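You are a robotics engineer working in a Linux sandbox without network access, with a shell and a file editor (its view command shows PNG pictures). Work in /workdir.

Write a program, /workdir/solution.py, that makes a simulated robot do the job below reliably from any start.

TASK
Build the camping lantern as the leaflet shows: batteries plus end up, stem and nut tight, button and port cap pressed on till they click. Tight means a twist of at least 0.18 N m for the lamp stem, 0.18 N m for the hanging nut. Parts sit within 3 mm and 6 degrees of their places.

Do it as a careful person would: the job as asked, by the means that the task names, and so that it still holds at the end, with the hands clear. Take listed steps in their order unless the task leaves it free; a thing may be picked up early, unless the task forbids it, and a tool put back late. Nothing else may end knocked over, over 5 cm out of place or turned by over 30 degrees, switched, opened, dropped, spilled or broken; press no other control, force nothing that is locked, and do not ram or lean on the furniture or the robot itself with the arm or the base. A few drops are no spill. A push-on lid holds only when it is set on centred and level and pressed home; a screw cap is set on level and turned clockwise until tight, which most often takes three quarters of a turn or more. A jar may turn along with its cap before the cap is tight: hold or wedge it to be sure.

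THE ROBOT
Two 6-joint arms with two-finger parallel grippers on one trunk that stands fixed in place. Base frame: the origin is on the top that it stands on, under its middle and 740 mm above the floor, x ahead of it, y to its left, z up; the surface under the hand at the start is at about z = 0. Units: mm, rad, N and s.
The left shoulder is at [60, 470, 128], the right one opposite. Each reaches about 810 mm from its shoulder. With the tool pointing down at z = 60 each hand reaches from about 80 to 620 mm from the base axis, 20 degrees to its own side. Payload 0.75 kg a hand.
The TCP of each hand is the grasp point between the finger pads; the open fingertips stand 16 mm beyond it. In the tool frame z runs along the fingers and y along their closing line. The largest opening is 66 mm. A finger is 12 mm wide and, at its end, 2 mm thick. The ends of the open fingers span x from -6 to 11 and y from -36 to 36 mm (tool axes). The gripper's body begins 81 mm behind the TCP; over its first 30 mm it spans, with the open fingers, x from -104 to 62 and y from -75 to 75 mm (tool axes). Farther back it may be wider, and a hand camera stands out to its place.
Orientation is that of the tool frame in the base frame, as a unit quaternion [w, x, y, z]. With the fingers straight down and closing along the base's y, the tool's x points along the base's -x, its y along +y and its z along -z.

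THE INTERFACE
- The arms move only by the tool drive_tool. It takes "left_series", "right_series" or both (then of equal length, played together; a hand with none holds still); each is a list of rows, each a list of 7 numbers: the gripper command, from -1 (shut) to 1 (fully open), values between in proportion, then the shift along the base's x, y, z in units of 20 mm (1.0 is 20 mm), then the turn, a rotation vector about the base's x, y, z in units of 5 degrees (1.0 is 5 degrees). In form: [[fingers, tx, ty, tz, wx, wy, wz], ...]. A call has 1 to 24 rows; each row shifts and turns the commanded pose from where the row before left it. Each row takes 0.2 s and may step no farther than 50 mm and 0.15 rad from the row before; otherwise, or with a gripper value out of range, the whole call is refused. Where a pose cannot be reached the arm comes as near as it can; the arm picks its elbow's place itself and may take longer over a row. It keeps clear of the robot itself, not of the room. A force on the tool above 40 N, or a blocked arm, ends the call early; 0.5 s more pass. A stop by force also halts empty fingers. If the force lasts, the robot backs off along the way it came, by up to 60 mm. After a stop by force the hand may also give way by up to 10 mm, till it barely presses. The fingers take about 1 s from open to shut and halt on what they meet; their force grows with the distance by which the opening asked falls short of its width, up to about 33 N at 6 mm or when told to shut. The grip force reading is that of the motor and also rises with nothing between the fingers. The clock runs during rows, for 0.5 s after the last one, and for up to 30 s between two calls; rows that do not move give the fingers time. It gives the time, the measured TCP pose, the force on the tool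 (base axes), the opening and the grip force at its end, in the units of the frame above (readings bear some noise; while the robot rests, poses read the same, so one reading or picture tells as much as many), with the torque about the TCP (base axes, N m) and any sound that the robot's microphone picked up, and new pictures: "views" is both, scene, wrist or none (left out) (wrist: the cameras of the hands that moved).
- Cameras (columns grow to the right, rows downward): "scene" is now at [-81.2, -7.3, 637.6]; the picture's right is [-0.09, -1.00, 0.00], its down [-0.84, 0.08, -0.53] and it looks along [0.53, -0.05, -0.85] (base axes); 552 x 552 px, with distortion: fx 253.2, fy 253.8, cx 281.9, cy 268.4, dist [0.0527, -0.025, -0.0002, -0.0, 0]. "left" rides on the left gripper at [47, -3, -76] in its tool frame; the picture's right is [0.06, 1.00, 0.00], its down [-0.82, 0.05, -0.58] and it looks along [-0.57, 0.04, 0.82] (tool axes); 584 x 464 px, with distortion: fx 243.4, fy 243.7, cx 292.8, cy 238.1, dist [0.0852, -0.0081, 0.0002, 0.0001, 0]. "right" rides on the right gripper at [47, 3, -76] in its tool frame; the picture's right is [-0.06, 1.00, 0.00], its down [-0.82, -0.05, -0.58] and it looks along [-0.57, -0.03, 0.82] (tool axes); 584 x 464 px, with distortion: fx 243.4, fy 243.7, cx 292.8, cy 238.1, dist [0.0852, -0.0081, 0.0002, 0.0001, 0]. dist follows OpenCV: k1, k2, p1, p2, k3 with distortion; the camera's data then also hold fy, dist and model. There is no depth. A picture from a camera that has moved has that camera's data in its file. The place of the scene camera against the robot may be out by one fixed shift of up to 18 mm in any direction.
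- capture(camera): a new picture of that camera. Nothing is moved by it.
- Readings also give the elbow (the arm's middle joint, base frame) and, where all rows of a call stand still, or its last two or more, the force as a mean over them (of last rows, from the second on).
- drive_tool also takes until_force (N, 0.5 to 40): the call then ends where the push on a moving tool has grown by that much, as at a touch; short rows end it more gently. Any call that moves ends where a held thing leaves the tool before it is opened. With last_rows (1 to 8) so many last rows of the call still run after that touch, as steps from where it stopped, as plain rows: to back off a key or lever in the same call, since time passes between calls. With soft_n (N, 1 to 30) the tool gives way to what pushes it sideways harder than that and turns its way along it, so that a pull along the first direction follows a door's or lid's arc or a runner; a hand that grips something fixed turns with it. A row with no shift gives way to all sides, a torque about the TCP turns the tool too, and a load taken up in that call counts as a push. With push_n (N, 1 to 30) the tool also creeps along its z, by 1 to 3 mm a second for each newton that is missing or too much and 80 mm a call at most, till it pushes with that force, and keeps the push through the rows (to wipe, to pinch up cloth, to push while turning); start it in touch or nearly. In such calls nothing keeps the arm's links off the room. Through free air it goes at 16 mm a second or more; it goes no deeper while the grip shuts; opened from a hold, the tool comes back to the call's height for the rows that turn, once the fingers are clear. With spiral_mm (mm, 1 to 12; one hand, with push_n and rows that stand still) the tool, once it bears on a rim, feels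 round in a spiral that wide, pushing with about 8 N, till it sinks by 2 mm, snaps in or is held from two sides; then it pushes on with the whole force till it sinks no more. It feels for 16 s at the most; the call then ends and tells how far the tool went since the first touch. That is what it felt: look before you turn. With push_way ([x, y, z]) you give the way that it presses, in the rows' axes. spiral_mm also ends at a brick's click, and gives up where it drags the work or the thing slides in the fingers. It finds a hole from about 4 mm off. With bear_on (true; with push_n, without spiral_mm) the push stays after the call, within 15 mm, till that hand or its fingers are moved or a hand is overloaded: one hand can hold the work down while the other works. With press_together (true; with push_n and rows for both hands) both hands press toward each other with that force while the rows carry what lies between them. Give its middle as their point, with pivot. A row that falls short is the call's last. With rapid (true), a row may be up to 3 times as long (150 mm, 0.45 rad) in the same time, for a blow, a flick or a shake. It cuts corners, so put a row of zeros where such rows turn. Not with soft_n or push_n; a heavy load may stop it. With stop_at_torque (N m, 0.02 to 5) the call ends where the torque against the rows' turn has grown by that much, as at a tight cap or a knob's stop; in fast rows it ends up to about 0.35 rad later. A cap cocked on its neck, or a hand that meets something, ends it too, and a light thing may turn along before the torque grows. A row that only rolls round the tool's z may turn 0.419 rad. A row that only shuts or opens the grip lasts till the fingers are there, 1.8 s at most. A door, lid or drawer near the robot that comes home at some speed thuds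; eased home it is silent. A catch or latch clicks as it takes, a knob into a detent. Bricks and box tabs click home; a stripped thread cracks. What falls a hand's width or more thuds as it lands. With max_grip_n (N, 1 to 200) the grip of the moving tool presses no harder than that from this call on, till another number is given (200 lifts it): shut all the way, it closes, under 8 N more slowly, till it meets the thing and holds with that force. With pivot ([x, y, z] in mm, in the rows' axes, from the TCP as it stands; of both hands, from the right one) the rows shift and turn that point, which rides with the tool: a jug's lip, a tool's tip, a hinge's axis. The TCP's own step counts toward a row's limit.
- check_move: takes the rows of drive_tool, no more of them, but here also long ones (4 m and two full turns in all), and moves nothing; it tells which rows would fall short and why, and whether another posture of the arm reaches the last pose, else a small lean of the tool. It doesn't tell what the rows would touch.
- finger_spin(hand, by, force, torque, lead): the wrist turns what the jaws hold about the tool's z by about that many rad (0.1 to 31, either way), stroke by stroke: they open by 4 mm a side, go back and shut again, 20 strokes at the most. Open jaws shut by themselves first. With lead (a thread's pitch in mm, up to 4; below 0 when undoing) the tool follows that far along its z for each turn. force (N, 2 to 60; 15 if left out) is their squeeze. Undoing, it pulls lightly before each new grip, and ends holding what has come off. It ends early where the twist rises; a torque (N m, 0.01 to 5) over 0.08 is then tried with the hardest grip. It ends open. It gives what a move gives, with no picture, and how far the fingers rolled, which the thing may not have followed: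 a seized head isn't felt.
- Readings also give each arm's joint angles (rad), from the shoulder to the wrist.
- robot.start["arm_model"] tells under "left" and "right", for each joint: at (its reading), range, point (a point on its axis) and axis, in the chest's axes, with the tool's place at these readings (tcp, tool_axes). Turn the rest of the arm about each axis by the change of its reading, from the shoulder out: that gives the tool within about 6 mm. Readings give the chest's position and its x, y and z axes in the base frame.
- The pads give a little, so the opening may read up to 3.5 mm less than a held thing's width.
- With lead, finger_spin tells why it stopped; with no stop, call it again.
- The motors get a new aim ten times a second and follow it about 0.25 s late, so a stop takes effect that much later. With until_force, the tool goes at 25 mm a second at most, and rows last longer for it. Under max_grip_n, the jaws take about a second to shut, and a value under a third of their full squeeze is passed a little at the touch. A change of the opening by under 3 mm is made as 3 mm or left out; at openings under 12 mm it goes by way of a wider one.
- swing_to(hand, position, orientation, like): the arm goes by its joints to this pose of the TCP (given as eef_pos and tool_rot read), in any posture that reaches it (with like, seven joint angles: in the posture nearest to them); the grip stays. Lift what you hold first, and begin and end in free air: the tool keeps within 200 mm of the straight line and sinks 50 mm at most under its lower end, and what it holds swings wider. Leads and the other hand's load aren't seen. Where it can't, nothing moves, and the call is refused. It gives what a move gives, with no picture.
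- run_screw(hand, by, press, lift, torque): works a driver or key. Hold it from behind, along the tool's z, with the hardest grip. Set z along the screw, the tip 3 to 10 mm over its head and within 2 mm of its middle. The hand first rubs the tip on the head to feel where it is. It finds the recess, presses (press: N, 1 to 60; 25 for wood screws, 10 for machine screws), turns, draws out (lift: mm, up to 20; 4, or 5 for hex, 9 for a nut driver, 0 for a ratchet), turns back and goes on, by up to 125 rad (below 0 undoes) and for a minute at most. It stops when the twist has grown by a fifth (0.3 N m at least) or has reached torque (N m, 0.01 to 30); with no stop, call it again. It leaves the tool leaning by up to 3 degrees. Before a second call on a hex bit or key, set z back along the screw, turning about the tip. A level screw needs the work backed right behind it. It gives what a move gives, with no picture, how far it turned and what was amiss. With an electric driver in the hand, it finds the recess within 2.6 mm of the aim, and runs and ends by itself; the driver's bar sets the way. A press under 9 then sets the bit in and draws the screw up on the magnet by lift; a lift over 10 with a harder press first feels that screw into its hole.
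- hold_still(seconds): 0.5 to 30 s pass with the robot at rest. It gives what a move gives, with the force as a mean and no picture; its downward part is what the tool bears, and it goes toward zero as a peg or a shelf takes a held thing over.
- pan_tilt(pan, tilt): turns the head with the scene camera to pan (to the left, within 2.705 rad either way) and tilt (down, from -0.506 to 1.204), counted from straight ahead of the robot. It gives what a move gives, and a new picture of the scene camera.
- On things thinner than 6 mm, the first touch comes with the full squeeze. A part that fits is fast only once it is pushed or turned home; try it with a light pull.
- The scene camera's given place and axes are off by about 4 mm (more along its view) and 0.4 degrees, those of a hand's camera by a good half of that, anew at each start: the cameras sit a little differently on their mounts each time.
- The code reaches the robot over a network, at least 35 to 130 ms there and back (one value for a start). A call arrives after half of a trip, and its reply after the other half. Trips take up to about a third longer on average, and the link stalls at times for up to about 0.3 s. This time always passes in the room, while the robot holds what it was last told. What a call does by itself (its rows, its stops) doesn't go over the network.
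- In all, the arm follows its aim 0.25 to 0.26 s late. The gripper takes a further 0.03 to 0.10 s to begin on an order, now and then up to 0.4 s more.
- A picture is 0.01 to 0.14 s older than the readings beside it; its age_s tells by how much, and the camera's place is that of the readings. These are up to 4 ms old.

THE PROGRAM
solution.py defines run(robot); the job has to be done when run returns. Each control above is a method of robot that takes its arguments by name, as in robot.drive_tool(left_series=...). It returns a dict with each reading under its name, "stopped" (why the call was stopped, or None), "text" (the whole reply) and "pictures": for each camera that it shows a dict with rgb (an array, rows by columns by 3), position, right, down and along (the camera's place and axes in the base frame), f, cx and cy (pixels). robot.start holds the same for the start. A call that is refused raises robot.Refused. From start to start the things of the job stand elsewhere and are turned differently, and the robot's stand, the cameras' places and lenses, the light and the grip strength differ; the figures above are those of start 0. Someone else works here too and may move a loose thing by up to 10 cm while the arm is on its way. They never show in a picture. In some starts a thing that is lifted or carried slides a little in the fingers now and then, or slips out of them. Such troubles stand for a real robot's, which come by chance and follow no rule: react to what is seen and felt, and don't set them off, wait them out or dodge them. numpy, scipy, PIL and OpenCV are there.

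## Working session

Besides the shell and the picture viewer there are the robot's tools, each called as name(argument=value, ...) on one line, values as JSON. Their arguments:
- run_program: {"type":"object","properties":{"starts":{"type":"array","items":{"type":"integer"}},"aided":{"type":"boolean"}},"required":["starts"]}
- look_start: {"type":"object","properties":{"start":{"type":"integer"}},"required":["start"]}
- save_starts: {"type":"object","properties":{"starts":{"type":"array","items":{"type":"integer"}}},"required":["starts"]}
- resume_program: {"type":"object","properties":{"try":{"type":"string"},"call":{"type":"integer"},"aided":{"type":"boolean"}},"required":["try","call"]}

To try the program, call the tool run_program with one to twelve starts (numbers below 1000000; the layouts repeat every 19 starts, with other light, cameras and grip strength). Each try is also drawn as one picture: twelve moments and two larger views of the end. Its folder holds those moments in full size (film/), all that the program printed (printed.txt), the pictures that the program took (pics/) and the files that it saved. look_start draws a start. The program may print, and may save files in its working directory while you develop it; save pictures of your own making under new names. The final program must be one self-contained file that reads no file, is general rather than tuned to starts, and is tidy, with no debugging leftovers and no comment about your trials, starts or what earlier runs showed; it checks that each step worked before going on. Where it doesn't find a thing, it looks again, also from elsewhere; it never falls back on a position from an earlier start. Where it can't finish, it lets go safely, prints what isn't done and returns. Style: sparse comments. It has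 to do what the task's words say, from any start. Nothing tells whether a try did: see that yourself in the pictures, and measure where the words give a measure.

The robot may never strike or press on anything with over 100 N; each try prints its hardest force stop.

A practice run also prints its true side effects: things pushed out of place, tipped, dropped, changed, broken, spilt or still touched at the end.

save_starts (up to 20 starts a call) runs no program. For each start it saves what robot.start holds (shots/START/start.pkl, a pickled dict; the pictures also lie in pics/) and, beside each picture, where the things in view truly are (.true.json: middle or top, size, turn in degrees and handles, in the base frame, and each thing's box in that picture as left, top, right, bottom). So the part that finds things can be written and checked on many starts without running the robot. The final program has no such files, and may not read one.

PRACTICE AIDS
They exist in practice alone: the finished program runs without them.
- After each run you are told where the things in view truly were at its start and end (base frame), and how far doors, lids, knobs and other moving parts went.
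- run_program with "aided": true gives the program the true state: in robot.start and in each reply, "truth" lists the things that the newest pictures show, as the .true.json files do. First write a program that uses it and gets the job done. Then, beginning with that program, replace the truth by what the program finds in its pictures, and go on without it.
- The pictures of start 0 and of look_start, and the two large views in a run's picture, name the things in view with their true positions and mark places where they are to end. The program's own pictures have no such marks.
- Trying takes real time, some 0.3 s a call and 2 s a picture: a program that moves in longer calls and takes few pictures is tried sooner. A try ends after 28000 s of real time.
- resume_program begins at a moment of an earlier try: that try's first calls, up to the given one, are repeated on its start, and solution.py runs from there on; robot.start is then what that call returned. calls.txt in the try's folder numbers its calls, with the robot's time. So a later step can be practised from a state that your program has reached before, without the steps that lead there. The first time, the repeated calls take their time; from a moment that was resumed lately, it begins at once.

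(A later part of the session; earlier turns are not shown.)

```bash
cd /workdir && cat src/a_geom.py src/b_shapes.py src/c_vision.py
```

```text
"""Builds the camping lantern with two arms, guided by the scene and hand cameras.

One Kalman filter holds the errors of the arms and cameras and the pose of every part; each picture
refines it by fitting the parts' outlines. Lengths are in mm, angles in rad.
"""
import itertools

import cv2
import numpy as np
from numpy.linalg import inv, norm
from scipy.spatial.transform import Rotation

X, Y, Z = np.eye(3)
PI = np.pi
DEG = PI / 180


class Trouble(Exception):
    """A step cannot be done as things stand."""


# ---------------------------------------------------------------- geometry

def rot(w):
    return cv2.Rodrigues(np.asarray(w, float))[0]


def rotvec(R):
    return Rotation.from_matrix(R).as_rotvec()


def frame(p=(0, 0, 0), R=np.eye(3)):
    T = np.eye(4)
    T[:3, :3], T[:3, 3] = R, p
    return T


def upright(x, y, z=0, yaw=0):
    return frame((x, y, z), rot(Z * yaw))


def shifted(T, d):
    return frame(T[:3, 3] + d, T[:3, :3])


def nudge(d):
    return frame(d[:3], rot(d[3:]))


def carry(T, points):
    return np.asarray(points, float) @ T[:3, :3].T + T[:3, 3]


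def adjoint(T):
    R = T[:3, :3]
    return np.block([[R, np.cross(T[:3, 3], R.T).T], [np.zeros((3, 3)), R]])


def unit(v):
    return v / (norm(v, axis=-1, keepdims=True) + 1e-9)


def bearing(v):
    return np.arctan2(v[1], v[0])


def level(angle):
    return np.stack([np.cos(angle), np.sin(angle), 0 * angle], -1)


def wrap(angle):
    return (angle + PI) % (2 * PI) - PI


def lean(T):
    return np.arccos(np.clip(T[2, 2], -1, 1))


def heading(azimuth, pitch=0):
    """Tool axes: fingers down, camera looking towards azimuth, fingers swung that way by pitch."""
    return rot(Z * azimuth) @ rot(-Y * pitch) @ np.diag([-1.0, 1, -1])


# ---------------------------------------------------------------- kinematics

FLANGE = np.array([[0, 0, 1.0], [0, 1, 0], [-1, 0, 0]])
UPPER_ARM, CRANK, FOREARM, HAND = 305.94, 0.1974, 300, 200
JOINT_MIN = np.array([-3.0, -1.75, 0.42, -2.6, 0.2, -2.95])
JOINT_MAX = np.array([3.0, 1.18, 2.8, 2.6, 2.15, 2.95])


def forward(shoulder, q):
    """The tool frame, and the axis and a point of each joint."""
    waist = rot(Z * q[0])
    elbow = shoulder + waist @ rot(Y * (q[1] + CRANK)) @ Z * UPPER_ARM
    fore = waist @ rot(Y * (q[1] + q[2] - PI / 2))
    wrist = elbow + fore[:, 0] * FOREARM
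    bent = fore @ rot(X * q[3]) @ rot(Y * q[4])
    tool = frame(wrist + HAND * bent[:, 0], bent @ rot(X * q[5]) @ FLANGE)
    axes = np.array([Z, waist[:, 1], waist[:, 1], fore[:, 0], bent[:, 1], bent[:, 0]])
    return tool, axes, np.array([shoulder, shoulder, elbow, wrist, wrist, wrist])


def inverse(shoulder, T, strict=True):
    """Joint angles for a tool frame; if strict, None outside the comfortable range."""
    w = T[:3, 3] - HAND * T[:3, 2] - shoulder
    d = norm(w)
    rise = np.arccos(np.clip((UPPER_ARM ** 2 + d * d - FOREARM ** 2) / (2 * UPPER_ARM * d), -1, 1))
    bend = np.arccos(np.clip((UPPER_ARM ** 2 + FOREARM ** 2 - d * d) / (2 * UPPER_ARM * FOREARM), -1, 1))
    q = [bearing(w), np.arccos(w[2] / d) - rise - CRANK, PI - bend + CRANK]
    L = (rot(Z * q[0]) @ rot(Y * (q[1] + q[2] - PI / 2))).T @ T[:3, :3] @ FLANGE.T
    q = np.array(q + [np.arctan2(L[1, 0], -L[2, 0]), np.arccos(np.clip(L[0, 0], -1, 1)),
                      np.arctan2(L[0, 1], L[0, 2])])
    return None if strict and ((q < JOINT_MIN) | (q > JOINT_MAX)).any() else q


# ---------------------------------------------------------------- shapes

def circle(r, z, x=0, y=0, n=None):
    """Points and tangents of a level circle."""
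    n = n or max(48, int(2 * PI * r))
    a = np.arange(n) * 2 * PI / n
    return level(a) * r + (x, y, z), level(a + PI / 2)


def segment(a, b):
    a, b = np.array(a, float), np.array(b, float)
    f = np.arange(1.5, norm(b - a) - 1)[:, None]
    return a + f * unit(b - a), unit(b - a) + 0 * f


def corners(box):
    return np.array(list(itertools.product(*np.reshape(box, (3, 2)))), float)


def box_edges(box):
    return [segment(a, b) for a, b in itertools.combinations(corners(box), 2) if (a != b).sum() == 1]


def turned(*profile, x=0, y=0):
    """The cones (x, y, r0, z0, r1, z1) of a solid of revolution given by points (r, z)."""
    return [(x, y, *a, *b) for a, b in zip(profile, profile[1:]) if b[1] > a[1]]


def grid(xs, ys, zs):
    return np.array(list(itertools.product(xs, ys, zs)), float)


def box_cloud(boxes):
    return np.vstack([grid(*[np.linspace(a, b, int(2 + (b - a) / 15)) for a, b in box]) for box in boxes])


class Shape:
    """Solids, the sharp edges that a camera sees on them, and points of known colour."""

    def __init__(self, cones=(), boxes=(), edges=(), skin=(), belly=None):
        self.cones = np.array(cones, float).reshape(-1, 6)
        self.boxes = np.array(boxes, float).reshape(-1, 3, 2)
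        self.edge, self.tangent = map(np.vstack, zip(*edges))
        self.skin = dict(skin)
        self.belly = belly  # radius, height and half-axis of the bulge of a see-through thing
        cloud = [circle(np.interp(z, (z0, z1), (r0, r1)), z, x, y, int(4 + max(r0, r1) / 2))[0]
                 for x, y, r0, z0, r1, z1 in self.cones for z in np.linspace(z0, z1, int(2 + (z1 - z0) / 15))]
        self.cloud = np.vstack(cloud + [box_cloud([box]) for box in self.boxes])
        self.middle = (self.cloud.min(0) + self.cloud.max(0)) / 2
        self.span = norm(self.cloud - self.middle, axis=1).max()
        self.radius, self.height = norm(self.cloud[:, :2], axis=1).max(), self.cloud[:, 2].max()

    def outline(self, eye, step):
        """Points and tangents of the edges and of the silhouette, about step apart."""
        keep = np.diff(np.arange(len(self.edge) + 1) // max(step, 1)) > 0
        points, tangents = [self.edge[keep]], [self.tangent[keep]]
        for x, y, r0, z0, r1, z1 in self.cones:
            slope, d = (r1 - r0) / (z1 - z0), eye - (x, y, z0)
            c = (r0 + slope * d[2]) / (norm(d[:2]) + 1e-6)
            n = int((z1 - z0) * norm(d[:2]) / norm(d) / step + 0.5)
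            if abs(c) < 0.95 and n and not (self.belly and slope):
                for out in level(bearing(d) + np.arccos(c) * np.array([1, -1])):
                    h = (np.arange(n)[:, None] + 0.5) / n * (z1 - z0)
                    points.append((x, y, z0) + out * (r0 + slope * h) + Z * h)
                    tangents.append(unit(out * slope + Z) + 0 * h)
        if self.belly:
            r, z, half = self.belly
            d = (eye - Z * z) / (r, r, half)
            across = unit(np.cross(d, Z + 1e-3 * X))
            axes = np.array([across, np.cross(unit(d), across), unit(d)]) * (r, r, half)
            p, t = circle(np.sqrt(max(1 - 1 / (d @ d), 0)), 1 / norm(d), n=int(2 * PI * r / step))
            keep = abs(p @ axes[:, 2]) < 0.6 * half
            points.append(p[keep] @ axes + Z * z)
            tangents.append(unit(t[keep] @ axes))
        return np.vstack(points), np.vstack(tangents)

    def hides(self, points, eye, margin):
        """Which points the solids, grown by margin, hide from the eye."""
        hidden = np.zeros(len(points), bool)
        if self.belly:
            return hidden
        p, d = points[:, None], (eye - points)[:, None] + 1e-6
        if len(self.boxes):
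            a, b = (self.boxes[..., 0] - margin - p) / d, (self.boxes[..., 1] + margin - p) / d
            hidden |= (np.minimum(a, b).max(2).clip(0) < np.maximum(a, b).min(2).clip(max=1)).any(1)
        if len(self.cones):
            x, y, r0, z0, r1, z1 = self.cones.T
            a, b = (z0 - margin - p[..., 2]) / d[..., 2], (z1 + margin - p[..., 2]) / d[..., 2]
            first, last = np.minimum(a, b).clip(0), np.maximum(a, b).clip(max=1)
            slope = (r1 - r0) / (z1 - z0)
            u, v, r, dr = p[..., 0] - x, p[..., 1] - y, r0 + margin + slope * (p[..., 2] - z0), slope * d[..., 2]
            A = d[..., 0] ** 2 + d[..., 1] ** 2 - dr ** 2
            B = u * d[..., 0] + v * d[..., 1] - r * dr
            s = np.array([first, last, np.clip(-B / A, first, last)])
            hidden |= ((first < last) & ((A * s * s + 2 * B * s + u * u + v * v - r * r).min(0) < 0)).any(1)
        return hidden


def hoops(*circles):
    return np.vstack([circle(r, z, n=16)[0] for r, z in circles])


def cylinder(r, h, colour):
    return Shape(turned((r, 0), (r, h)), edges=[circle(r, 0), circle(r, h)],
                 skin={colour: hoops((r, 0.3 * h), (r, 0.7 * h), (0.5 * r, h))})


DECK = 40
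WELLS = 29 * level(np.arange(4) * PI / 2)[:, :2]
ROD_HOLES = 54.2 * level(np.arange(4) * PI / 2 + PI / 4)[:, :2]
PINS = {'button': (-18.5, -84.6), 'cap': (18.5, -84.6)}
SOCKETS = [(-56 - 42.7 * i, 0) for i in range(4)]
RACK_BOARD = (-204.5, 25, -25, 25, 0, 8)
LEAFLET = (0, 2, -211, 211, 0, 300)


def base_shape():
    rim, tangent = circle(63.8, DECK)
    free = (abs(rim[:, 0]) > 38) | (rim[:, 1] > 0)
    console = [(-37, -53), (-37, -103), (37, -103), (37, -53)]
    edges = [(rim[free], tangent[free]), (rim[free] - Z * (DECK - 0.5), tangent[free])]
    edges += [segment((*a, z), (*b, z)) for a, b in zip(console, console[1:]) for z in (0.5, DECK)]
    edges += [segment((*a, 0.5), (*a, DECK)) for a in console[1:3]]
    edges += [circle(13.4, DECK, *w) for w in WELLS] + [circle(3.3, DECK, *h) for h in ROD_HOLES]
    top = np.vstack([hoops((48, DECK), (63.8, 20)), grid((-30, -8, 8, 30), (-66, -76, -97), [DECK])])
    return Shape(turned((63.8, 0.5), (63.8, DECK)) + turned((4, DECK), (4, 100)), [(-37, 37, -103, -50, 0.5, DECK)],
                 edges, {'green': top})


def rack_shape(full=False):
    cones = [(x, y, 10, 8, 10, 35) for x, y in SOCKETS]
    skin = {'brown': grid(np.linspace(-198, 18, 12), (-17, 17), [8])}
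    if full:
        cones += [(x, y, 3, 35, 3, 168) for x, y in SOCKETS] + turned((12.5, 8), (12.5, 88), (3, 88), (3, 144))
        skin['white'] = hoops((12.5, 20), (12.5, 45), (12.5, 70))
    return Shape(cones, [RACK_BOARD], box_edges(RACK_BOARD) + [circle(10, 35, *s) for s in SOCKETS], skin)


SHAPES = {
    'leaflet': Shape(boxes=[LEAFLET], edges=[segment((0, y, 0), (0, y, 150)) for y in (-211, 211)]
                     + [segment((0, -211, 0), (0, 211, 0))],
                     skin={'grey': grid([0], np.linspace(-200, 200, 20), [10]),
                           'wood': grid([0], (-240, -225, 225, 240), np.linspace(5, 45, 5))}),
    'base': base_shape(),
    'hood': Shape(turned((64, 0), (64, 14), (22, 26), (22, 40)),
                  edges=[circle(64, 0), circle(64, 14), circle(22, 40), circle(4.5, 40)],
                  skin={'green': hoops((58, 16), (40, 21), (12, 40))}),
    'cover': Shape(turned((47.9, 0), (47.9, 27), (24.8, 27), (24.8, 45)),
                   edges=[circle(47.9, 0), circle(47.9, 27), circle(24.8, 45), circle(4.4, 45)],
                   skin={'green': hoops((48, 12), (40, 27), (15, 45))}),
    'reflector': Shape(turned((24, 0), (24, 6), (44.8, 6), (44.8, 9.2), (14.6, 9.2), (14.6, 23.4)),
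                       edges=[circle(44.8, 9.2), circle(14.6, 23.4), circle(3.4, 23.4)],
                       skin={'grey': hoops((39, 9.2), (28, 9.2))}),
    'rack': rack_shape(),
    'full rack': rack_shape(full=True),
    'stem': Shape(turned((12.5, 0), (12.5, 79.6), (2.8, 79.6), (2.8, 136)), edges=[circle(12.5, 79.6), circle(2.8, 136)],
                  skin={'white': hoops((12.5, 30), (12.5, 50), (12.5, 70), (8, 79.6))}),
    'rod': Shape(turned((2.9, 0), (2.9, 160)), edges=[circle(2.9, 0), circle(2.9, 160)]),
    'diffuser': Shape(turned((18, 0), (18, 73.5)), edges=[circle(18, 0), circle(18, 73.5), circle(14, 73.5)],
                      skin={'white': hoops((18, 20), (18, 45), (18, 65), (16, 73.5))}),
    'battery': Shape(turned((13, 0), (13, 48)), edges=[circle(13, 0), circle(13, 48)],
                     skin={'blue': hoops((13, 16), (13, 28), (13, 40)), 'grey': hoops((8, 48))}),
    'seal': Shape(turned((30.2, 0), (30.2, 7)), edges=[circle(30.2, 0), circle(30.2, 7), circle(25.5, 7)],
                  skin={'red': hoops((27.8, 7), (30.2, 4))}),
    'button': cylinder(12.5, 15.5, 'yellow'),
    'nut': Shape(turned((9.2, 0), (9.2, 5.7), (16.4, 5.7), (16.4, 18.4), (12, 18.4), (12, 21.3)),
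                 edges=[circle(9.2, 0), circle(16.4, 5.7), circle(16.4, 18.4), circle(12, 21.3)],
                 skin={'black': hoops((16.4, 9), (16.4, 15), (13, 5.7), (14, 18.4)), 'yellow': hoops((9.2, 2), (6.5, 0))}),
    'cap': cylinder(9, 13.5, 'black'),
    'globe': Shape(turned((28, 0), (28, 14), (38, 29), (43.6, 50), (38, 71), (28, 86), (28, 100)),
                   edges=[circle(28, 100), circle(24.8, 100)], belly=(43.7, 50.5, 42),
                   skin={'pale': hoops((36, 50), (30, 40), (30, 60))}),
}


# ---------------------------------------------------------------- pictures

def ramp(value, zero, one):
    return np.clip((value - zero) / (one - zero), 0, 1)


class View:
    """A picture with the camera that took it. Colours are judged against the wood of the table."""

    def __init__(self, picture, camera):
        self.camera = camera
        self.f = np.array([picture['f'], picture.get('fy', picture['f'])])
        self.centre = np.array([picture['cx'], picture['cy']])
        self.dist = np.array(picture.get('dist', np.zeros(5)), float)
        self.rgb = cv2.GaussianBlur(picture['rgb'].astype(np.float32), (0, 0), 0.6)
        self.usable = np.zeros(self.rgb.shape[:2], np.uint8)
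        self.usable[3:-3, 3:-3] = 1
        light = np.log(self.rgb + 8)
        warmth, tint = light[..., 0] - light[..., 2], light[..., 0] - light[..., 1]
        wood = (abs(warmth - 0.55) < 0.2) & (abs(tint - 0.22) < 0.1) & (self.rgb[..., 0] > 80)
        if wood.mean() > 0.04:
            camera.wood = np.median(self.rgb[wood], 0)
        r, g, b = cv2.split(self.rgb * (WOOD / camera.wood).astype(np.float32))
        self.feature = cv2.merge([(r + g + b) / 3, 1.3 * (r - g), 1.3 * ((r + g) / 2 - b)])
        self.slope = [cv2.Sobel(self.feature, -1, 1 - i, i) / 8 for i in (0, 1)]
        blue, green = np.log((b + 8) / (r + 8)), np.log((g + 8) / (r + 8))
        bright = np.maximum(np.maximum(r, g), b)
        lit = ramp(bright, 25, 45)
        plain = lit * ramp(green, 0.2, 0.1) * ramp(blue, 0.35, 0.2)
        self.colour = {
            'green': lit * ramp(green, 0.1, 0.3) * ramp(green - blue, 0.1, 0.3),
            'blue': lit * ramp(blue, 0.2, 0.5) * ramp(blue - green, 0.05, 0.2),
            'red': lit * ramp(green, -0.4, -0.6),
            'yellow': ramp(bright, 50, 80) * ramp(green - blue, 0.7, 1.0),
            'brown': lit * ramp(blue, -0.72, -0.88) * ramp(green, -0.75, -0.6),
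            'wood': lit * ramp(abs(blue + 0.58), 0.25, 0.15) * ramp(abs(green + 0.22), 0.15, 0.08),
            'black': ramp(bright, 100, 60) * ramp(green, 0.3, 0.15),
            'grey': plain * ramp(blue, -0.35, -0.2),
            'white': plain * ramp(blue, -0.48, -0.36) * ramp(bright, 70, 110)}
        wood = self.colour['wood'] * ramp(blue, -0.42, -0.52) + 1e-4
        usual = cv2.blur(wood * blue.clip(-0.75, -0.5), (121, 121)) / cv2.blur(wood, (121, 121))
        self.colour['pale'] = plain * ramp(blue - usual, 0.04, 0.12) * ramp(blue, -0.1, -0.25)

    def pixels(self, local):
        p = local[..., :2] / np.maximum(local[..., 2:], 1)
        rr = np.minimum((p * p).sum(-1, keepdims=True), 3)
        k1, k2, p1, p2, k3 = self.dist
        p = p * (1 + rr * (k1 + rr * (k2 + rr * k3))) + 2 * p[..., :1] * p[..., 1:] * (p1, p2) \
            + (rr + 2 * p * p) * (p2, p1)
        return p * self.f + self.centre

    def project(self, points):
        return self.pixels(carry(inv(self.camera.pose()), points))

    def on_plane(self, uv, z):
        """Where the rays through these pixels reach height z; nan if they don't."""
        K = np.array([[self.f[0], 0, self.centre[0]], [0, self.f[1], self.centre[1]], [0, 0, 1]])
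        p = cv2.undistortPoints(np.array(uv, float).reshape(-1, 1, 2), K, self.dist)[:, 0]
        T = self.camera.pose()
        d = np.c_[p, np.ones(len(p))] @ T[:3, :3].T
        s = (z - T[2, 3]) / d[:, 2:]
        return T[:3, 3] + d * np.where(s > 0, s, np.nan)

    def sample(self, image, uv):
        uv = np.atleast_2d(uv).astype(np.float32)
        uv = uv if uv.ndim == 3 else uv[None]
        return cv2.remap(image, uv[..., 0], uv[..., 1], cv2.INTER_LINEAR, borderMode=cv2.BORDER_CONSTANT)

    def shows(self, points):
        local = carry(inv(self.camera.pose()), points)
        u, v = self.pixels(local).round().astype(int).clip(0, np.array(self.usable.shape[::-1]) - 1).T
        return (local[:, 2] > 15) & (norm(local[:, :2], axis=1) < 1.6 * local[:, 2]) & (self.usable[v, u] > 0)

    def cover(self, points, grow, mask=None):
        """Rule out the part of the picture within the hull of these points."""
        local = carry(inv(self.camera.pose()), points)
        local = local[local[:, 2] > 5]
        if len(local) > 2:
            hull = cv2.convexHull(self.pixels(local).clip(-3000, 3000).round().astype(np.int32))
            mask = self.usable if mask is None else mask
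            cv2.fillConvexPoly(mask, hull, 0)
            cv2.polylines(mask, [hull], True, 0, 2 * grow + 1)

    def trace(self, points, tangents):
        """Pixels and pixel normals of a curve."""
        uv = self.project(points)
        d = unit(self.project(points + 0.1 * tangents) - uv)
        return uv, np.c_[d[:, 1], -d[:, 0]]

    def motion(self, points, normals):
        """How far each point's pixel moves along its normal for a twist of the points."""
        T = self.camera.pose()
        local = carry(inv(T), points)
        uv = self.pixels(local)
        d = np.array([((self.pixels(local + 0.01 * a) - uv) * normals).sum(1) for a in T[:3, :3]]).T / 0.01
        return np.c_[d, np.cross(points, d)]

    def edges(self, uv, normals, reach, from_dark=False):
        """The best edge within reach along each normal, and a weight for it."""
        offsets = np.arange(-reach - 1.5, reach + 1.6, 0.5)
        line = uv[:, None] + normals[:, None] * offsets[:, None]
        along = normals[:, None, ::-1] * (1.2, -1.2)
        f = sum(self.sample(self.feature, line + k * along) for k in (-1, 0, 1)) / 3
        step = (f[:, 4:] - f[:, :-4]) / 2
        g = step[..., 0] * (f[:, :-4, 0] < 80) if from_dark else norm(step, axis=2)
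        mid, offsets = g[:, 1:-1].clip(0), offsets[3:-3]
        merit = (mid >= g[:, :-2]) * (mid > g[:, 2:]) * mid / (mid + 15) * np.exp(-0.8 * (offsets / reach) ** 2)
        i, j = np.arange(len(uv)), merit.argmax(1)
        a, b, c = g[i, j], g[i, j + 1], g[i, j + 2]
        found = offsets[j] + 0.25 * np.clip((a - c) / np.minimum(a - 2 * b + c, -1e-6), -1, 1)
        return uv + normals * found[:, None], (merit.max(1) > 0) * b * b / (b * b + 36)

    def match(self, uv, normals, skin, reach):
        """The shift of an outline and its coloured points that suits the picture best, and its score."""
        best, stride = np.zeros(2), max(1, reach // 10)
        uv, normals = uv[::1 + len(uv) // 120], normals[::1 + len(uv) // 120, None]
        for reach, stride in ((reach, stride), (stride, 0.5)):
            steps = np.arange(-(reach // stride), reach // stride + 1) * stride
            shifts = best + grid(steps, steps, [0])[:, :2]
            gu, gv = (self.sample(s, uv[:, None] + shifts) for s in self.slope)
            across = norm(gu * normals[..., :1] + gv * normals[..., 1:], axis=2)
            along = norm(gu * normals[..., 1:] - gv * normals[..., :1], axis=2)
            sharp = np.maximum(across - along, 0)
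            score = (sharp / (sharp + 5)).mean(0)
            if skin:
                score = (score + np.vstack([self.sample(self.colour[name], p[:, None] + shifts)
                                            for name, p in skin.items()]).mean(0)) / 2
            best = shifts[score.argmax()]
        return best, score.max()


WOOD = np.array([165.0, 131, 88])
```

```bash
cd /workdir && cat src/d_world.py src/e_arm.py
```

```text
# ---------------------------------------------------------------- estimation

ON_TABLE = np.array([1, 1, 0, 0, 0, 0.0])


class Filter:
    """Mean and covariance of all the small corrections."""

    def __init__(self):
        self.x, self.P = np.zeros(0), np.zeros((0, 0))

    def add(self, sigma):
        index = len(self.x) + np.arange(len(sigma))
        self.x, self.P = np.pad(self.x, (0, len(sigma))), np.pad(self.P, (0, len(sigma)))
        self.reset(index, sigma)
        return index

    def reset(self, index, sigma):
        self.x[index] = self.P[index] = self.P[:, index] = 0
        self.loosen(index, sigma)

    def loosen(self, index, sigma):
        self.P[index, index] += np.square(sigma)

    def fade(self, index, sigma, keep):
        self.x[index] *= keep
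        self.P[index] *= keep
        self.P[:, index] *= keep
        self.loosen(index, sigma * np.sqrt(1 - keep ** 2))

    def observe(self, H, miss, sigma):
        gain = self.P @ H / (H @ self.P @ H + sigma ** 2)
        self.x, self.P = self.x + gain * miss, self.P - np.outer(gain, H @ self.P)


class Node:
    """A frame that rides on a parent frame (or stands in the room), with an estimated correction."""

    def __init__(self, state, parent=None, local=np.eye(4), sigma=np.zeros(6)):
        self.state, self.index = state, state.add(sigma)
        self.put(parent, local, sigma)

    def put(self, parent, local, sigma, pivot=None):
        """Start afresh; sigma is along and about the parent's axes through the pivot."""
        self.parent, self.local = parent, local
        self.pivot = frame(local[:3, 3] if pivot is None else pivot)
        self.state.reset(self.index, sigma)

    def pass_to(self, parent, sigma, pivot=None):
        """Ride on another parent from now on, keeping what is known of the pose."""
        above, G = (parent.pose(), self.gain() - parent.gain()) if parent else (np.eye(4), self.gain())
        self.parent, self.local = parent, inv(above) @ self.pose()
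        self.pivot = frame(self.local[:3, 3] if pivot is None else pivot)
        J = np.eye(len(self.state.x))
        J[self.index] = inv(adjoint(above @ self.pivot)) @ G
        self.state.x[self.index], self.state.P = 0, J @ self.state.P @ J.T
        self.state.loosen(self.index, sigma)

    def pin(self, point, other, axis, value, sigma):
        """Learn how far along an axis of the other frame (or of the room) a point of this one lies."""
        T, G = (other.pose(), self.gain() - other.gain()) if other else (np.eye(4), self.gain())
        p, a = carry(self.pose(), point), T[:3, :3] @ axis
        self.state.observe(np.r_[a, np.cross(p, a)] @ G, value - a @ (p - T[:3, 3]), sigma)

    def relative(self):
        return self.pivot @ nudge(self.state.x[self.index]) @ shifted(self.local, -self.pivot[:3, 3])

    def pose(self):
        return self.parent.pose() @ self.relative() if self.parent else self.relative()

    def gain(self):
        """The twist of this frame for a change of each state."""
        G = self.parent.gain() if self.parent else np.zeros((6, len(self.state.x)))
        pivot = shifted(self.pivot, self.state.x[self.index[:3]])
        G[:, self.index] += adjoint(self.parent.pose() @ pivot if self.parent else pivot)
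        return G

    @property
    def at(self):
        return self.pose()[:3, 3]


class Camera(Node):
    wood = WOOD


class Thing(Node):
    def __init__(self, state, kind):
        super().__init__(state)
        self.kind, self.shape, self.known = kind, SHAPES[kind], False

    @property
    def middle(self):
        return carry(self.pose(), self.shape.middle)


def camera_frame(picture):
    u, _, vt = np.linalg.svd(np.array([picture['right'], picture['down'], picture['along']], float).T)
    return frame(picture['position'], u @ vt)


class World:
    """The things on the table, and how pictures tell where they are."""

    def __init__(self):
        self.state = Filter()
        self.things = []

    def add(self, kind):
        self.things.append(Thing(self.state, kind))
        return self.things[-1]

    def visible(self, view, thing, T, local):
        """Which of the thing's own points the view shows when the thing is at T."""
        points, eye = carry(T, local), view.camera.at
        keep = view.shows(points) & ~thing.shape.hides(local, carry(inv(T), eye), -0.3)
        middle = carry(T, thing.shape.middle)
        for other in self.things:
            if other.known and other is not thing and keep.any():
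                d = other.middle - eye
                aside = norm(d - unit(middle - eye) * np.clip(d @ unit(middle - eye), 0, norm(middle - eye)))
                if aside < other.shape.span + thing.shape.span:
                    back = inv(other.pose())
                    keep &= ~other.shape.hides(carry(back, points), carry(back, eye), -0.3)
        return keep

    def outline(self, view, thing, T):
        eye = carry(inv(T), view.camera.at)
        spacing = np.clip(thing.shape.span / 8, 1, 4 * norm(eye - thing.shape.middle) / view.f[0])
        points, tangents = thing.shape.outline(eye, spacing)
        keep = self.visible(view, thing, T, points)
        return points[keep], tangents[keep]

    def skin(self, view, thing, T):
        seen = {name: p[self.visible(view, thing, T, p)] for name, p in thing.shape.skin.items()}
        return {name: view.project(carry(T, p)) for name, p in seen.items() if len(p)}

    def fit(self, view, thing, within=45):
        """Refine the estimate by the thing's outline. True if it is seen, False if not, None if out of sight."""
        state, start = self.state, self.state.x.copy()
        G = thing.gain() - view.camera.gain()
        S = G @ state.P @ G.T
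        for turn, reach in enumerate((5, 4, 3, 2.5, 2)):
            T = thing.pose()
            if turn in (0, 2):
                local, tangents = self.outline(view, thing, T)
                if len(local) < 14:
                    state.x = start
                    return None
            uv, normals = view.trace(carry(T, local), tangents @ T[:3, :3].T)
            if turn == 0:
                J = view.motion(carry(T, local), normals)
                doubt = 3 * np.sqrt(((J @ S) * J).sum(1).max())
                if doubt > 4:
                    uv = uv + view.match(uv, normals, self.skin(view, thing, T), int(min(doubt, within)))[0]
                reach = np.clip(doubt, 2.5, reach)
            target, weight = view.edges(uv, normals, reach)
            for _ in range(2):
                points = carry(thing.pose(), local)
                miss = ((target - view.project(points)) * normals).sum(1)
                spread = ((target - uv) * normals).sum(1) if turn == 0 else miss
                J = view.motion(points, normals)
                Jw = J.T * weight / (1 + (spread / (0.3 * reach)) ** 2) / 1.2 ** 2
                blend = inv(np.eye(6) + Jw @ J @ S)
                pull = blend @ Jw @ (miss + J @ G @ (state.x - start))
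                state.x = start + state.P @ G.T @ pull
        thing.support = np.mean(weight * (abs(miss) < 1.2))
        skin = self.skin(view, thing, thing.pose())
        colours = np.concatenate([view.sample(view.colour[name], p)[0] for name, p in skin.items()] + [[1]])
        thing.colour, thing.surprise = colours.mean(), pull @ S @ pull
        if thing.support < (0.3 if thing.shape.belly else 0.45) or thing.colour < 0.4 or thing.surprise > 40:
            state.x = start
            return False
        PG = state.P @ G.T
        state.P = state.P - PG @ blend @ Jw @ J @ PG.T
        state.P = (state.P + state.P.T) / 2
        return True

    def prospects(self, view, thing, rest):
        """Places on the table where the thing's colour shows and no other thing accounts for it."""
        colour, patch = next(iter(thing.shape.skin.items()))
        free = view.usable.copy()
        for other in self.things:
            if other.known and other is not thing and not other.shape.belly:
                view.cover(carry(other.pose(), other.shape.cloud), 1, free)
        spots = TABLE + Z * carry(rest, patch)[:, 2].mean()
        uv, shown = view.project(spots), view.shows(spots.reshape(-1, 3)).reshape(spots.shape[:2])
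        amount, wood = (view.sample(view.colour[name] * free, uv) * shown for name in (colour, 'wood'))
        if thing.kind == 'leaflet':
            amount = cv2.blur(amount * np.roll(wood, 4, 0), (106, 15))
            for side in (-70, 70):
                amount *= np.roll(cv2.blur(wood, (20, 10)), (-6, side), (0, 1))
        else:
            size = np.clip(thing.shape.span * 0.75, 6, 45) / 4
            amount = cv2.GaussianBlur(amount, (0, 0), size) - cv2.GaussianBlur(amount, (0, 0), 2.5 * size)
            table = cv2.convexHull(cv2.findNonZero((cv2.blur(wood, (9, 9)) > 0.5 * wood.max() - 0.01).astype(np.uint8)))
            amount *= cv2.fillConvexPoly(np.zeros_like(amount), table, 1)
        peak = (amount == cv2.dilate(amount, np.ones((7, 7)))) & (amount > 0.02)
        return spots[peak][np.argsort(-amount[peak])]

    def rate(self, view, thing, T):
        """How well the thing near T suits the picture, and the pose that suits best."""
        local, tangents = self.outline(view, thing, T)
        skin = self.skin(view, thing, T)
        if len(local) < 14 or not skin:
            return 0, T
        middle = carry(T, [next(iter(thing.shape.skin.values())).mean(0)])
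        reach = (6 + 0.3 * thing.shape.span) * view.f[0] / norm(middle - view.camera.at)
        shift, score = view.match(*view.trace(carry(T, local), tangents @ T[:3, :3].T), skin, int(min(reach, 30)) + 2)
        if thing.kind != 'leaflet':
            hull = cv2.convexHull(view.project(carry(T, thing.shape.cloud)).astype(np.float32))[:, 0] + shift
            around = hull + 4 * unit(hull - hull.mean(0))
            score -= 0.5 * view.sample(view.colour[next(iter(thing.shape.skin))], around).mean()
        moved = view.on_plane(view.project(middle) + shift, middle[0, 2]) - middle
        return (score, shifted(T, moved[0])) if np.isfinite(moved).all() else (0, T)

    def search(self, view, thing, rests, near=None, within=np.inf):
        """Look for the thing on the table, resting in one of the given ways."""
        patch = next(iter(thing.shape.skin.values())).mean(0)
        spots = [p for p in self.prospects(view, thing, rests[0]) if near is None or norm((p - near)[:2]) < within]
        return self.choose(view, thing, [shifted(rest, (spot - carry(rest, patch)) * (1, 1, 0))
                                         for spot in spots[:5 if len(rests) > 1 else 12] for rest in rests],
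                           0.2 * (len(rests) > 1))

    def choose(self, view, thing, poses, turn):
        """Put the thing at the best of these poses, if the picture bears it out."""
        before = thing.parent, thing.local, thing.pivot, self.state.x.copy(), self.state.P.copy()
        for thing.score, T in sorted([self.rate(view, thing, T) for T in poses], key=lambda r: -r[0])[:3]:
            if thing.score > 0.4:
                thing.put(None, T, np.array([30, 30, 0, 0, 0, turn]), carry(T, thing.shape.middle))
                if self.fit(view, thing, within=3):
                    thing.known = True
                    return True
        thing.parent, thing.local, thing.pivot, self.state.x, self.state.P = before
        return False


TABLE = grid(np.arange(-140, 760, 4), np.arange(-680, 680, 4), [0]).reshape(-1, 340, 3)


def standing(kind):
    """The ways in which a thing of this kind can stand on the table."""
    if kind == 'leaflet':
        return [frame(R=rot(Z * yaw * DEG) @ rot(Y * 35 * DEG)) for yaw in range(-24, 25, 2)]
    return [upright(0, 0, RACK_BOARD[5] * (kind == 'stem'), yaw * DEG)
            for yaw in range(0, 360, {'base': 15, 'rack': 8, 'full rack': 8}.get(kind, 360))]


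def lying(kind):
    r = SHAPES[kind].radius
    return [frame(Z * r, rot(Z * yaw * DEG) @ rot(Y * PI / 2)) for yaw in range(0, 360, 20)]


# ---------------------------------------------------------------- arms

SLACK = np.array([0.15, 0.25, 0.25, 0.25, 0.3, 0.25]) * DEG
FINGER_EDGES = [((-4.08, 0.8, 8.24), (-23.22, 6.12, -44.62)), ((7.6, 0.07, 15.94), (2.22, -0.02, 15.76)),
                ((16.87, 20.51, -25.96), (9.66, 4.68, 10.17))]
FINGER_HULL = np.array([(-4, 0.8, 8), (2, 0, 16), (7.6, 0, 16), (9.7, 4.7, 10), (-32, 8, -68), (-32, 40, -68),
                        (22, 31, -50), (22, 8, -58)])
MIRROR = np.array([1, -1, 1])
FINGER_BOXES = np.array([(-5, 10, 0, 6, 6, 16), (-10, 14, 1, 13, -8, 6), (-17, 18, 2, 21, -27, -8),
                         (-27, 23, 4, 32, -81, -27)], float).reshape(-1, 3, 2)
HAND_BOXES = np.array([(-22, 18, -76, 76, -108, -81), (-45, 15, -22, 22, -140, -85), (-130, -45, -25, 25, -140, -96),
                       (15, 62, -14, 14, -102, -72), (-42, 42, -42, 42, -235, -140)], float).reshape(-1, 3, 2)
FIXTURES = [hoops((52, 0), (52, 20), (52, 40)), np.vstack([hoops((34, z)) - X * z / 3 for z in range(0, 400, 20)])] + [
    hoops(*circles) + (x, y, 0) for y in (-470, 470)
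    for x, *circles in ((60, (110, 0), (110, 15)), (60, (75, 40), (75, 70), (75, 100)), (-80, (65, 0), (65, 75)))]
PLAY = np.array([0.11, 0.21, 0.13, 0.1, 0.17, 0.1]) * DEG
STILL = np.array([0.05, 0.15, 0.1, 0.15, 0.15, 0.4]) * DEG
PAD = np.array([2.5, 0, 8])  # the middle of a grip in the tool frame


def hand_boxes(width):
    finger = FINGER_BOXES + Y[:, None] * width / 2
    return np.vstack([finger, np.sort(finger * MIRROR[:, None]), HAND_BOXES])


HAND_CLOUD = box_cloud(hand_boxes(60))
LINK_CLOUD = corners((-24, 24) * 3)


class Limb(Node):
    """Where an arm's tool truly is: the read joint angles plus lasting and passing errors."""

    def __init__(self, state, name, start):
        self.state, self.name, self.q = state, name, None
        self.shoulder = np.array([60, 470 if name == 'left' else -470, 128.0])
        self.offset, self.slack = state.add(np.full(6, 2 * DEG)), state.add(SLACK)
        self.read(start)
        lens = inv(self.reading) @ camera_frame(start['pictures'][name])
        self.camera = Camera(state, self, lens, np.array([2.5, 2.5, 2.5, 0.3 * DEG, 0.3 * DEG, 0.3 * DEG]))

    def read(self, reply):
        w, x, y, z = reply[self.name + '_tool_rot']
        self.reading = frame(reply[self.name + '_eef_pos'], Rotation.from_quat([x, y, z, w]).as_matrix())
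        q = inverse(self.shoulder, self.reading, strict=False)
        if self.q is not None:
            self.state.fade(self.slack, SLACK, np.exp(-norm(q - self.q) / 2))
        self.q, self.width = q, reply[self.name + '_width']

    @property
    def error(self):
        return self.state.x[self.offset] + self.state.x[self.slack]

    def pose(self):
        return forward(self.shoulder, self.q + self.error)[0]

    def gain(self):
        _, axes, points = forward(self.shoulder, self.q + self.error)
        G = np.zeros((6, len(self.state.x)))
        G[:, self.offset] = G[:, self.slack] = np.hstack([np.cross(points, axes), axes]).T
        return G

    def cloud(self, q):
        """Points all over the arm at true joint angles q."""
        tool, _, joints = forward(self.shoulder, q)
        links = [p + LINK_CLOUD for a, b in (joints[1:3], joints[2:4]) for p in np.linspace(a, b, 10)]
        return np.vstack(links + [carry(tool, HAND_CLOUD)])

    def pieces(self):
        """Point sets whose hulls make up the arm."""
        tool, _, joints = forward(self.shoulder, self.q + self.error)
        ball = corners((-28, 28) * 3)
        links = [np.vstack([a + (b - a) * f + ball for f in (t, t + 0.25)])
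                 for a, b in (joints[1:3], joints[2:4]) for t in (0, 0.25, 0.5, 0.75)]
        finger = FINGER_HULL + Y * self.width / 2
        return [carry(tool, p) for p in (finger, finger * MIRROR, *map(corners, HAND_BOXES))] + links

    def mask(self, view):
        for points in self.pieces()[:2 if view.camera is self.camera else None]:
            view.cover(points, 2)

    def fit_fingers(self, view):
        """Find how the camera sits on the hand from the edges of the open fingers."""
        p, t = (np.vstack(v)[::2] for v in zip(*[segment(a, b) for a, b in FINGER_EDGES]))
        p = p + Y * self.width / 2
        points = carry(self.pose(), np.vstack([p, p * MIRROR]))
        tangents = np.vstack([t, -t * MIRROR]) @ self.pose()[:3, :3].T
        state, start = self.state, self.state.x.copy()
        G = self.gain() - self.camera.gain()
        S = G @ state.P @ G.T
        for reach in (20, 16, 12, 9, 6, 4, 3, 3):
            uv, normals = view.trace(points, tangents)
            target, weight = view.edges(uv, -normals, reach, from_dark=True)
            miss, J = ((target - uv) * normals).sum(1), view.motion(points, normals)
            Jw = J.T * weight * view.shows(points) / (1 + (miss / (0.25 * reach)) ** 2)
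            blend = inv(np.eye(6) + Jw @ J @ S)
            state.x = start + state.P @ G.T @ blend @ Jw @ (miss + J @ G @ (state.x - start))
        good = np.mean((weight * (abs(miss) < 1))[view.shows(points)]) > 0.6
        if good:
            state.P = state.P - state.P @ G.T @ blend @ Jw @ J @ G @ state.P
        else:
            state.x = start
        return good


def between(A, B, f):
    return frame(A[:3, 3] + f * (B[:3, 3] - A[:3, 3]), rot(f * rotvec(B[:3, :3] @ A[:3, :3].T)) @ A[:3, :3])


def apart(A, B):
    return norm(B[:3, 3] - A[:3, 3]), norm(rotvec(B[:3, :3] @ A[:3, :3].T))


def tool_at(point, azimuth, pitch=0):
    R = heading(azimuth, pitch)
    return frame(point - R @ PAD, R)


class Arm(Limb):
    """An arm that moves to true poses, round whatever stands in its way."""

    def __init__(self, job, name):
        super().__init__(job.world.state, name, job.robot.start)
        self.job, self.lag, self.jaws, self.load = job, np.zeros(6), 1.0, None

    def joints(self, T):
        return inverse(self.shoulder, T)

    def outward(self, point):
        return bearing(point - self.shoulder)

    def play(self, q, way):
        """How far friction makes each joint trail its aim when it turns that way."""
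        reach = norm((forward(self.shoulder, q)[2][3] - self.shoulder)[:2])
        return np.where(way > 0, PLAY, -PLAY - np.array([0, 0.002 * reach - 0.25, 0.33, 0, 0, 0]) * DEG)

    def drive(self, path, rest=1, **options):
        """Take the joints through these readings, aiming past each by what friction holds back."""
        q, aim, rows = self.q, forward(self.shoulder, self.q + self.lag)[0], []
        start, moving = self.q, np.ptp([q, *path], axis=0) > STILL
        for goal in path:
            self.lag = np.where(moving, self.play(goal, goal - q), self.lag)
            q, last, aim = goal, aim, forward(self.shoulder, goal + self.lag)[0]
            distance, angle = apart(last, aim)
            n = int(max(distance / 48, angle / 0.145)) + 1
            step = np.r_[(aim - last)[:3, 3] / 20, rotvec(aim[:3, :3] @ last[:3, :3].T) / (5 * DEG)] / n
            rows += [[self.jaws, *step.tolist()]] * n
        rows += [[self.jaws] + [0] * 6] * rest
        for i in range(0, len(rows), 24):
            reply = self.job.call('drive_tool', **{self.name + '_series': rows[i:i + 24]}, **options)
            if reply['stopped']:
                break
        stuck = np.clip(self.lag + q - self.q, self.play(q, -PLAY), PLAY)
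        self.lag = np.where(abs(self.q - start) > 0.08 * DEG, self.lag, stuck)
        if reply['stopped'] and 'push_n' not in options:
            self.lag = np.zeros(6)
            raise Trouble(f"the {self.name} arm {reply['stopped']}")
        return reply

    def line(self, T, step=20, **options):
        """Move straight to a true tool pose."""
        start = self.pose()
        distance, angle = apart(start, T)
        n = int(max(distance, angle * 250) / step) + 3
        return self.drive([inverse(self.shoulder, between(start, T, (i + 1) / n), False) - self.error
                           for i in range(n)], **options)

    def settle(self, T, point=PAD, within=0.6):
        """Correct until the given point of the tool is where T puts it."""
        for _ in range(6):
            miss = carry(T, point) - carry(self.pose(), point)
            if norm(miss * (1, 1, 0.6)) < within and apart(self.pose(), T)[1] < DEG:
                break
            self.line(between(self.pose(), T, 0.7))

    def set_jaws(self, width, force=200):
        self.jaws = float(np.clip(width / 33 - 1, -1, 1))
        return self.drive([], rest=4 if force > 8 else 9, max_grip_n=force)

    def obstacles(self, ignore=(), alone=False):
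        clouds = [carry(t.pose(), t.shape.cloud) for t in self.job.world.things
                  if t.known and t is not self.load and t not in ignore]
        other = [arm.cloud(arm.q + arm.error) for arm in self.job.arms if arm is not self and not alone]
        return np.vstack(clouds + FIXTURES + other + [self.job.wall()])

    def clearance(self, q, cloud, width, laden=False):
        """The least gap between the arm at true joint angles q and the cloud or the table."""
        tool, _, joints = forward(self.shoulder, q)
        boxes = hand_boxes(width)
        local = carry(inv(tool), cloud)
        local = local[norm(local + 70 * Z, axis=1) < 230][:, None]
        gaps = [norm(np.maximum(boxes[..., 0] - local, local - boxes[..., 1]).clip(0), axis=2).min(initial=60)]
        lowest = np.minimum(boxes[..., 0] * tool[2, :3], boxes[..., 1] * tool[2, :3]).sum(1) + tool[2, 3]
        gaps.append(lowest[8:].min() - 5)
        high = cloud[cloud[:, 2] > 105]
        for a, b in (joints[1:3], joints[2:4]):
            along = np.clip((high - a) @ (b - a) / 300 ** 2, 0, 1)[:, None]
            gaps.append(norm(high - a - along * (b - a), axis=1).min() - 35)
        if laden and self.load:
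            shape, T = self.load.shape, tool @ self.load.relative()
            x, y, z = carry(inv(T), cloud).T
            gaps.append(np.hypot((np.hypot(x, y) - shape.radius).clip(0), np.maximum(-z, z - shape.height).clip(0)).min())
            gaps.append(carry(T, shape.cloud)[:, 2].min())
        return min(gaps)

    def sweep(self, *stops):
        """Joint angles at short steps along straight lines in joint space."""
        path = []
        for a, b in zip(stops, stops[1:]):
            n = int(max(norm((b - a)[:3] * (500, 500, 400)) / 30, abs(b - a).max() / 0.11)) + 1
            path += [a + (b - a) * (i + 1) / n for i in range(n)]
        return path

    def raised(self, q, height):
        """The posture with the tool at this height, drawn in as far as the reach demands."""
        T = forward(self.shoulder, q)[0]
        for inward in range(0, 300, 20):
            up = self.joints(shifted(T, Z * max(height - T[2, 3], 0) - level(q[0]) * inward))
            if up is not None:
                return up
        return q

    def travel(self, T):
        """Move to a pose in free air."""
        start, goal, cloud = self.q + self.error, self.joints(T), self.obstacles()
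        if goal is None:
            raise Trouble('a pose is out of reach')

        def gap(q):
            return self.clearance(q, cloud, self.width, True)
        wanted = min(25, 0.8 * gap(start), 0.8 * gap(goal))
        heights = (0, 120, 170, 220, 270, 320, 370)
        plans = [(self.raised(start, h), self.raised(goal, h)) for h in heights]
        random = np.random.default_rng(0)
        plans += [(a, np.clip((a + b) / 2 + random.normal(0, 1, 6) * (0.3, 0.3, 0.3, 0, 0.2, 0.7), JOINT_MIN, JOINT_MAX), b)
                  for _ in range(8) for a, b in plans[1:]]
        best, chosen = 2, None
        for stops in plans:
            path, least = self.sweep(start, *stops, goal), np.inf
            for q in path:
                least = min(least, gap(q))
                if least <= best:
                    break
            if least > best:
                best, chosen = least, path
            if best >= wanted and chosen:
                break
        if chosen is None:
            raise Trouble('no free way for the ' + self.name + ' arm')
        self.drive([q - self.error for q in chosen])
```

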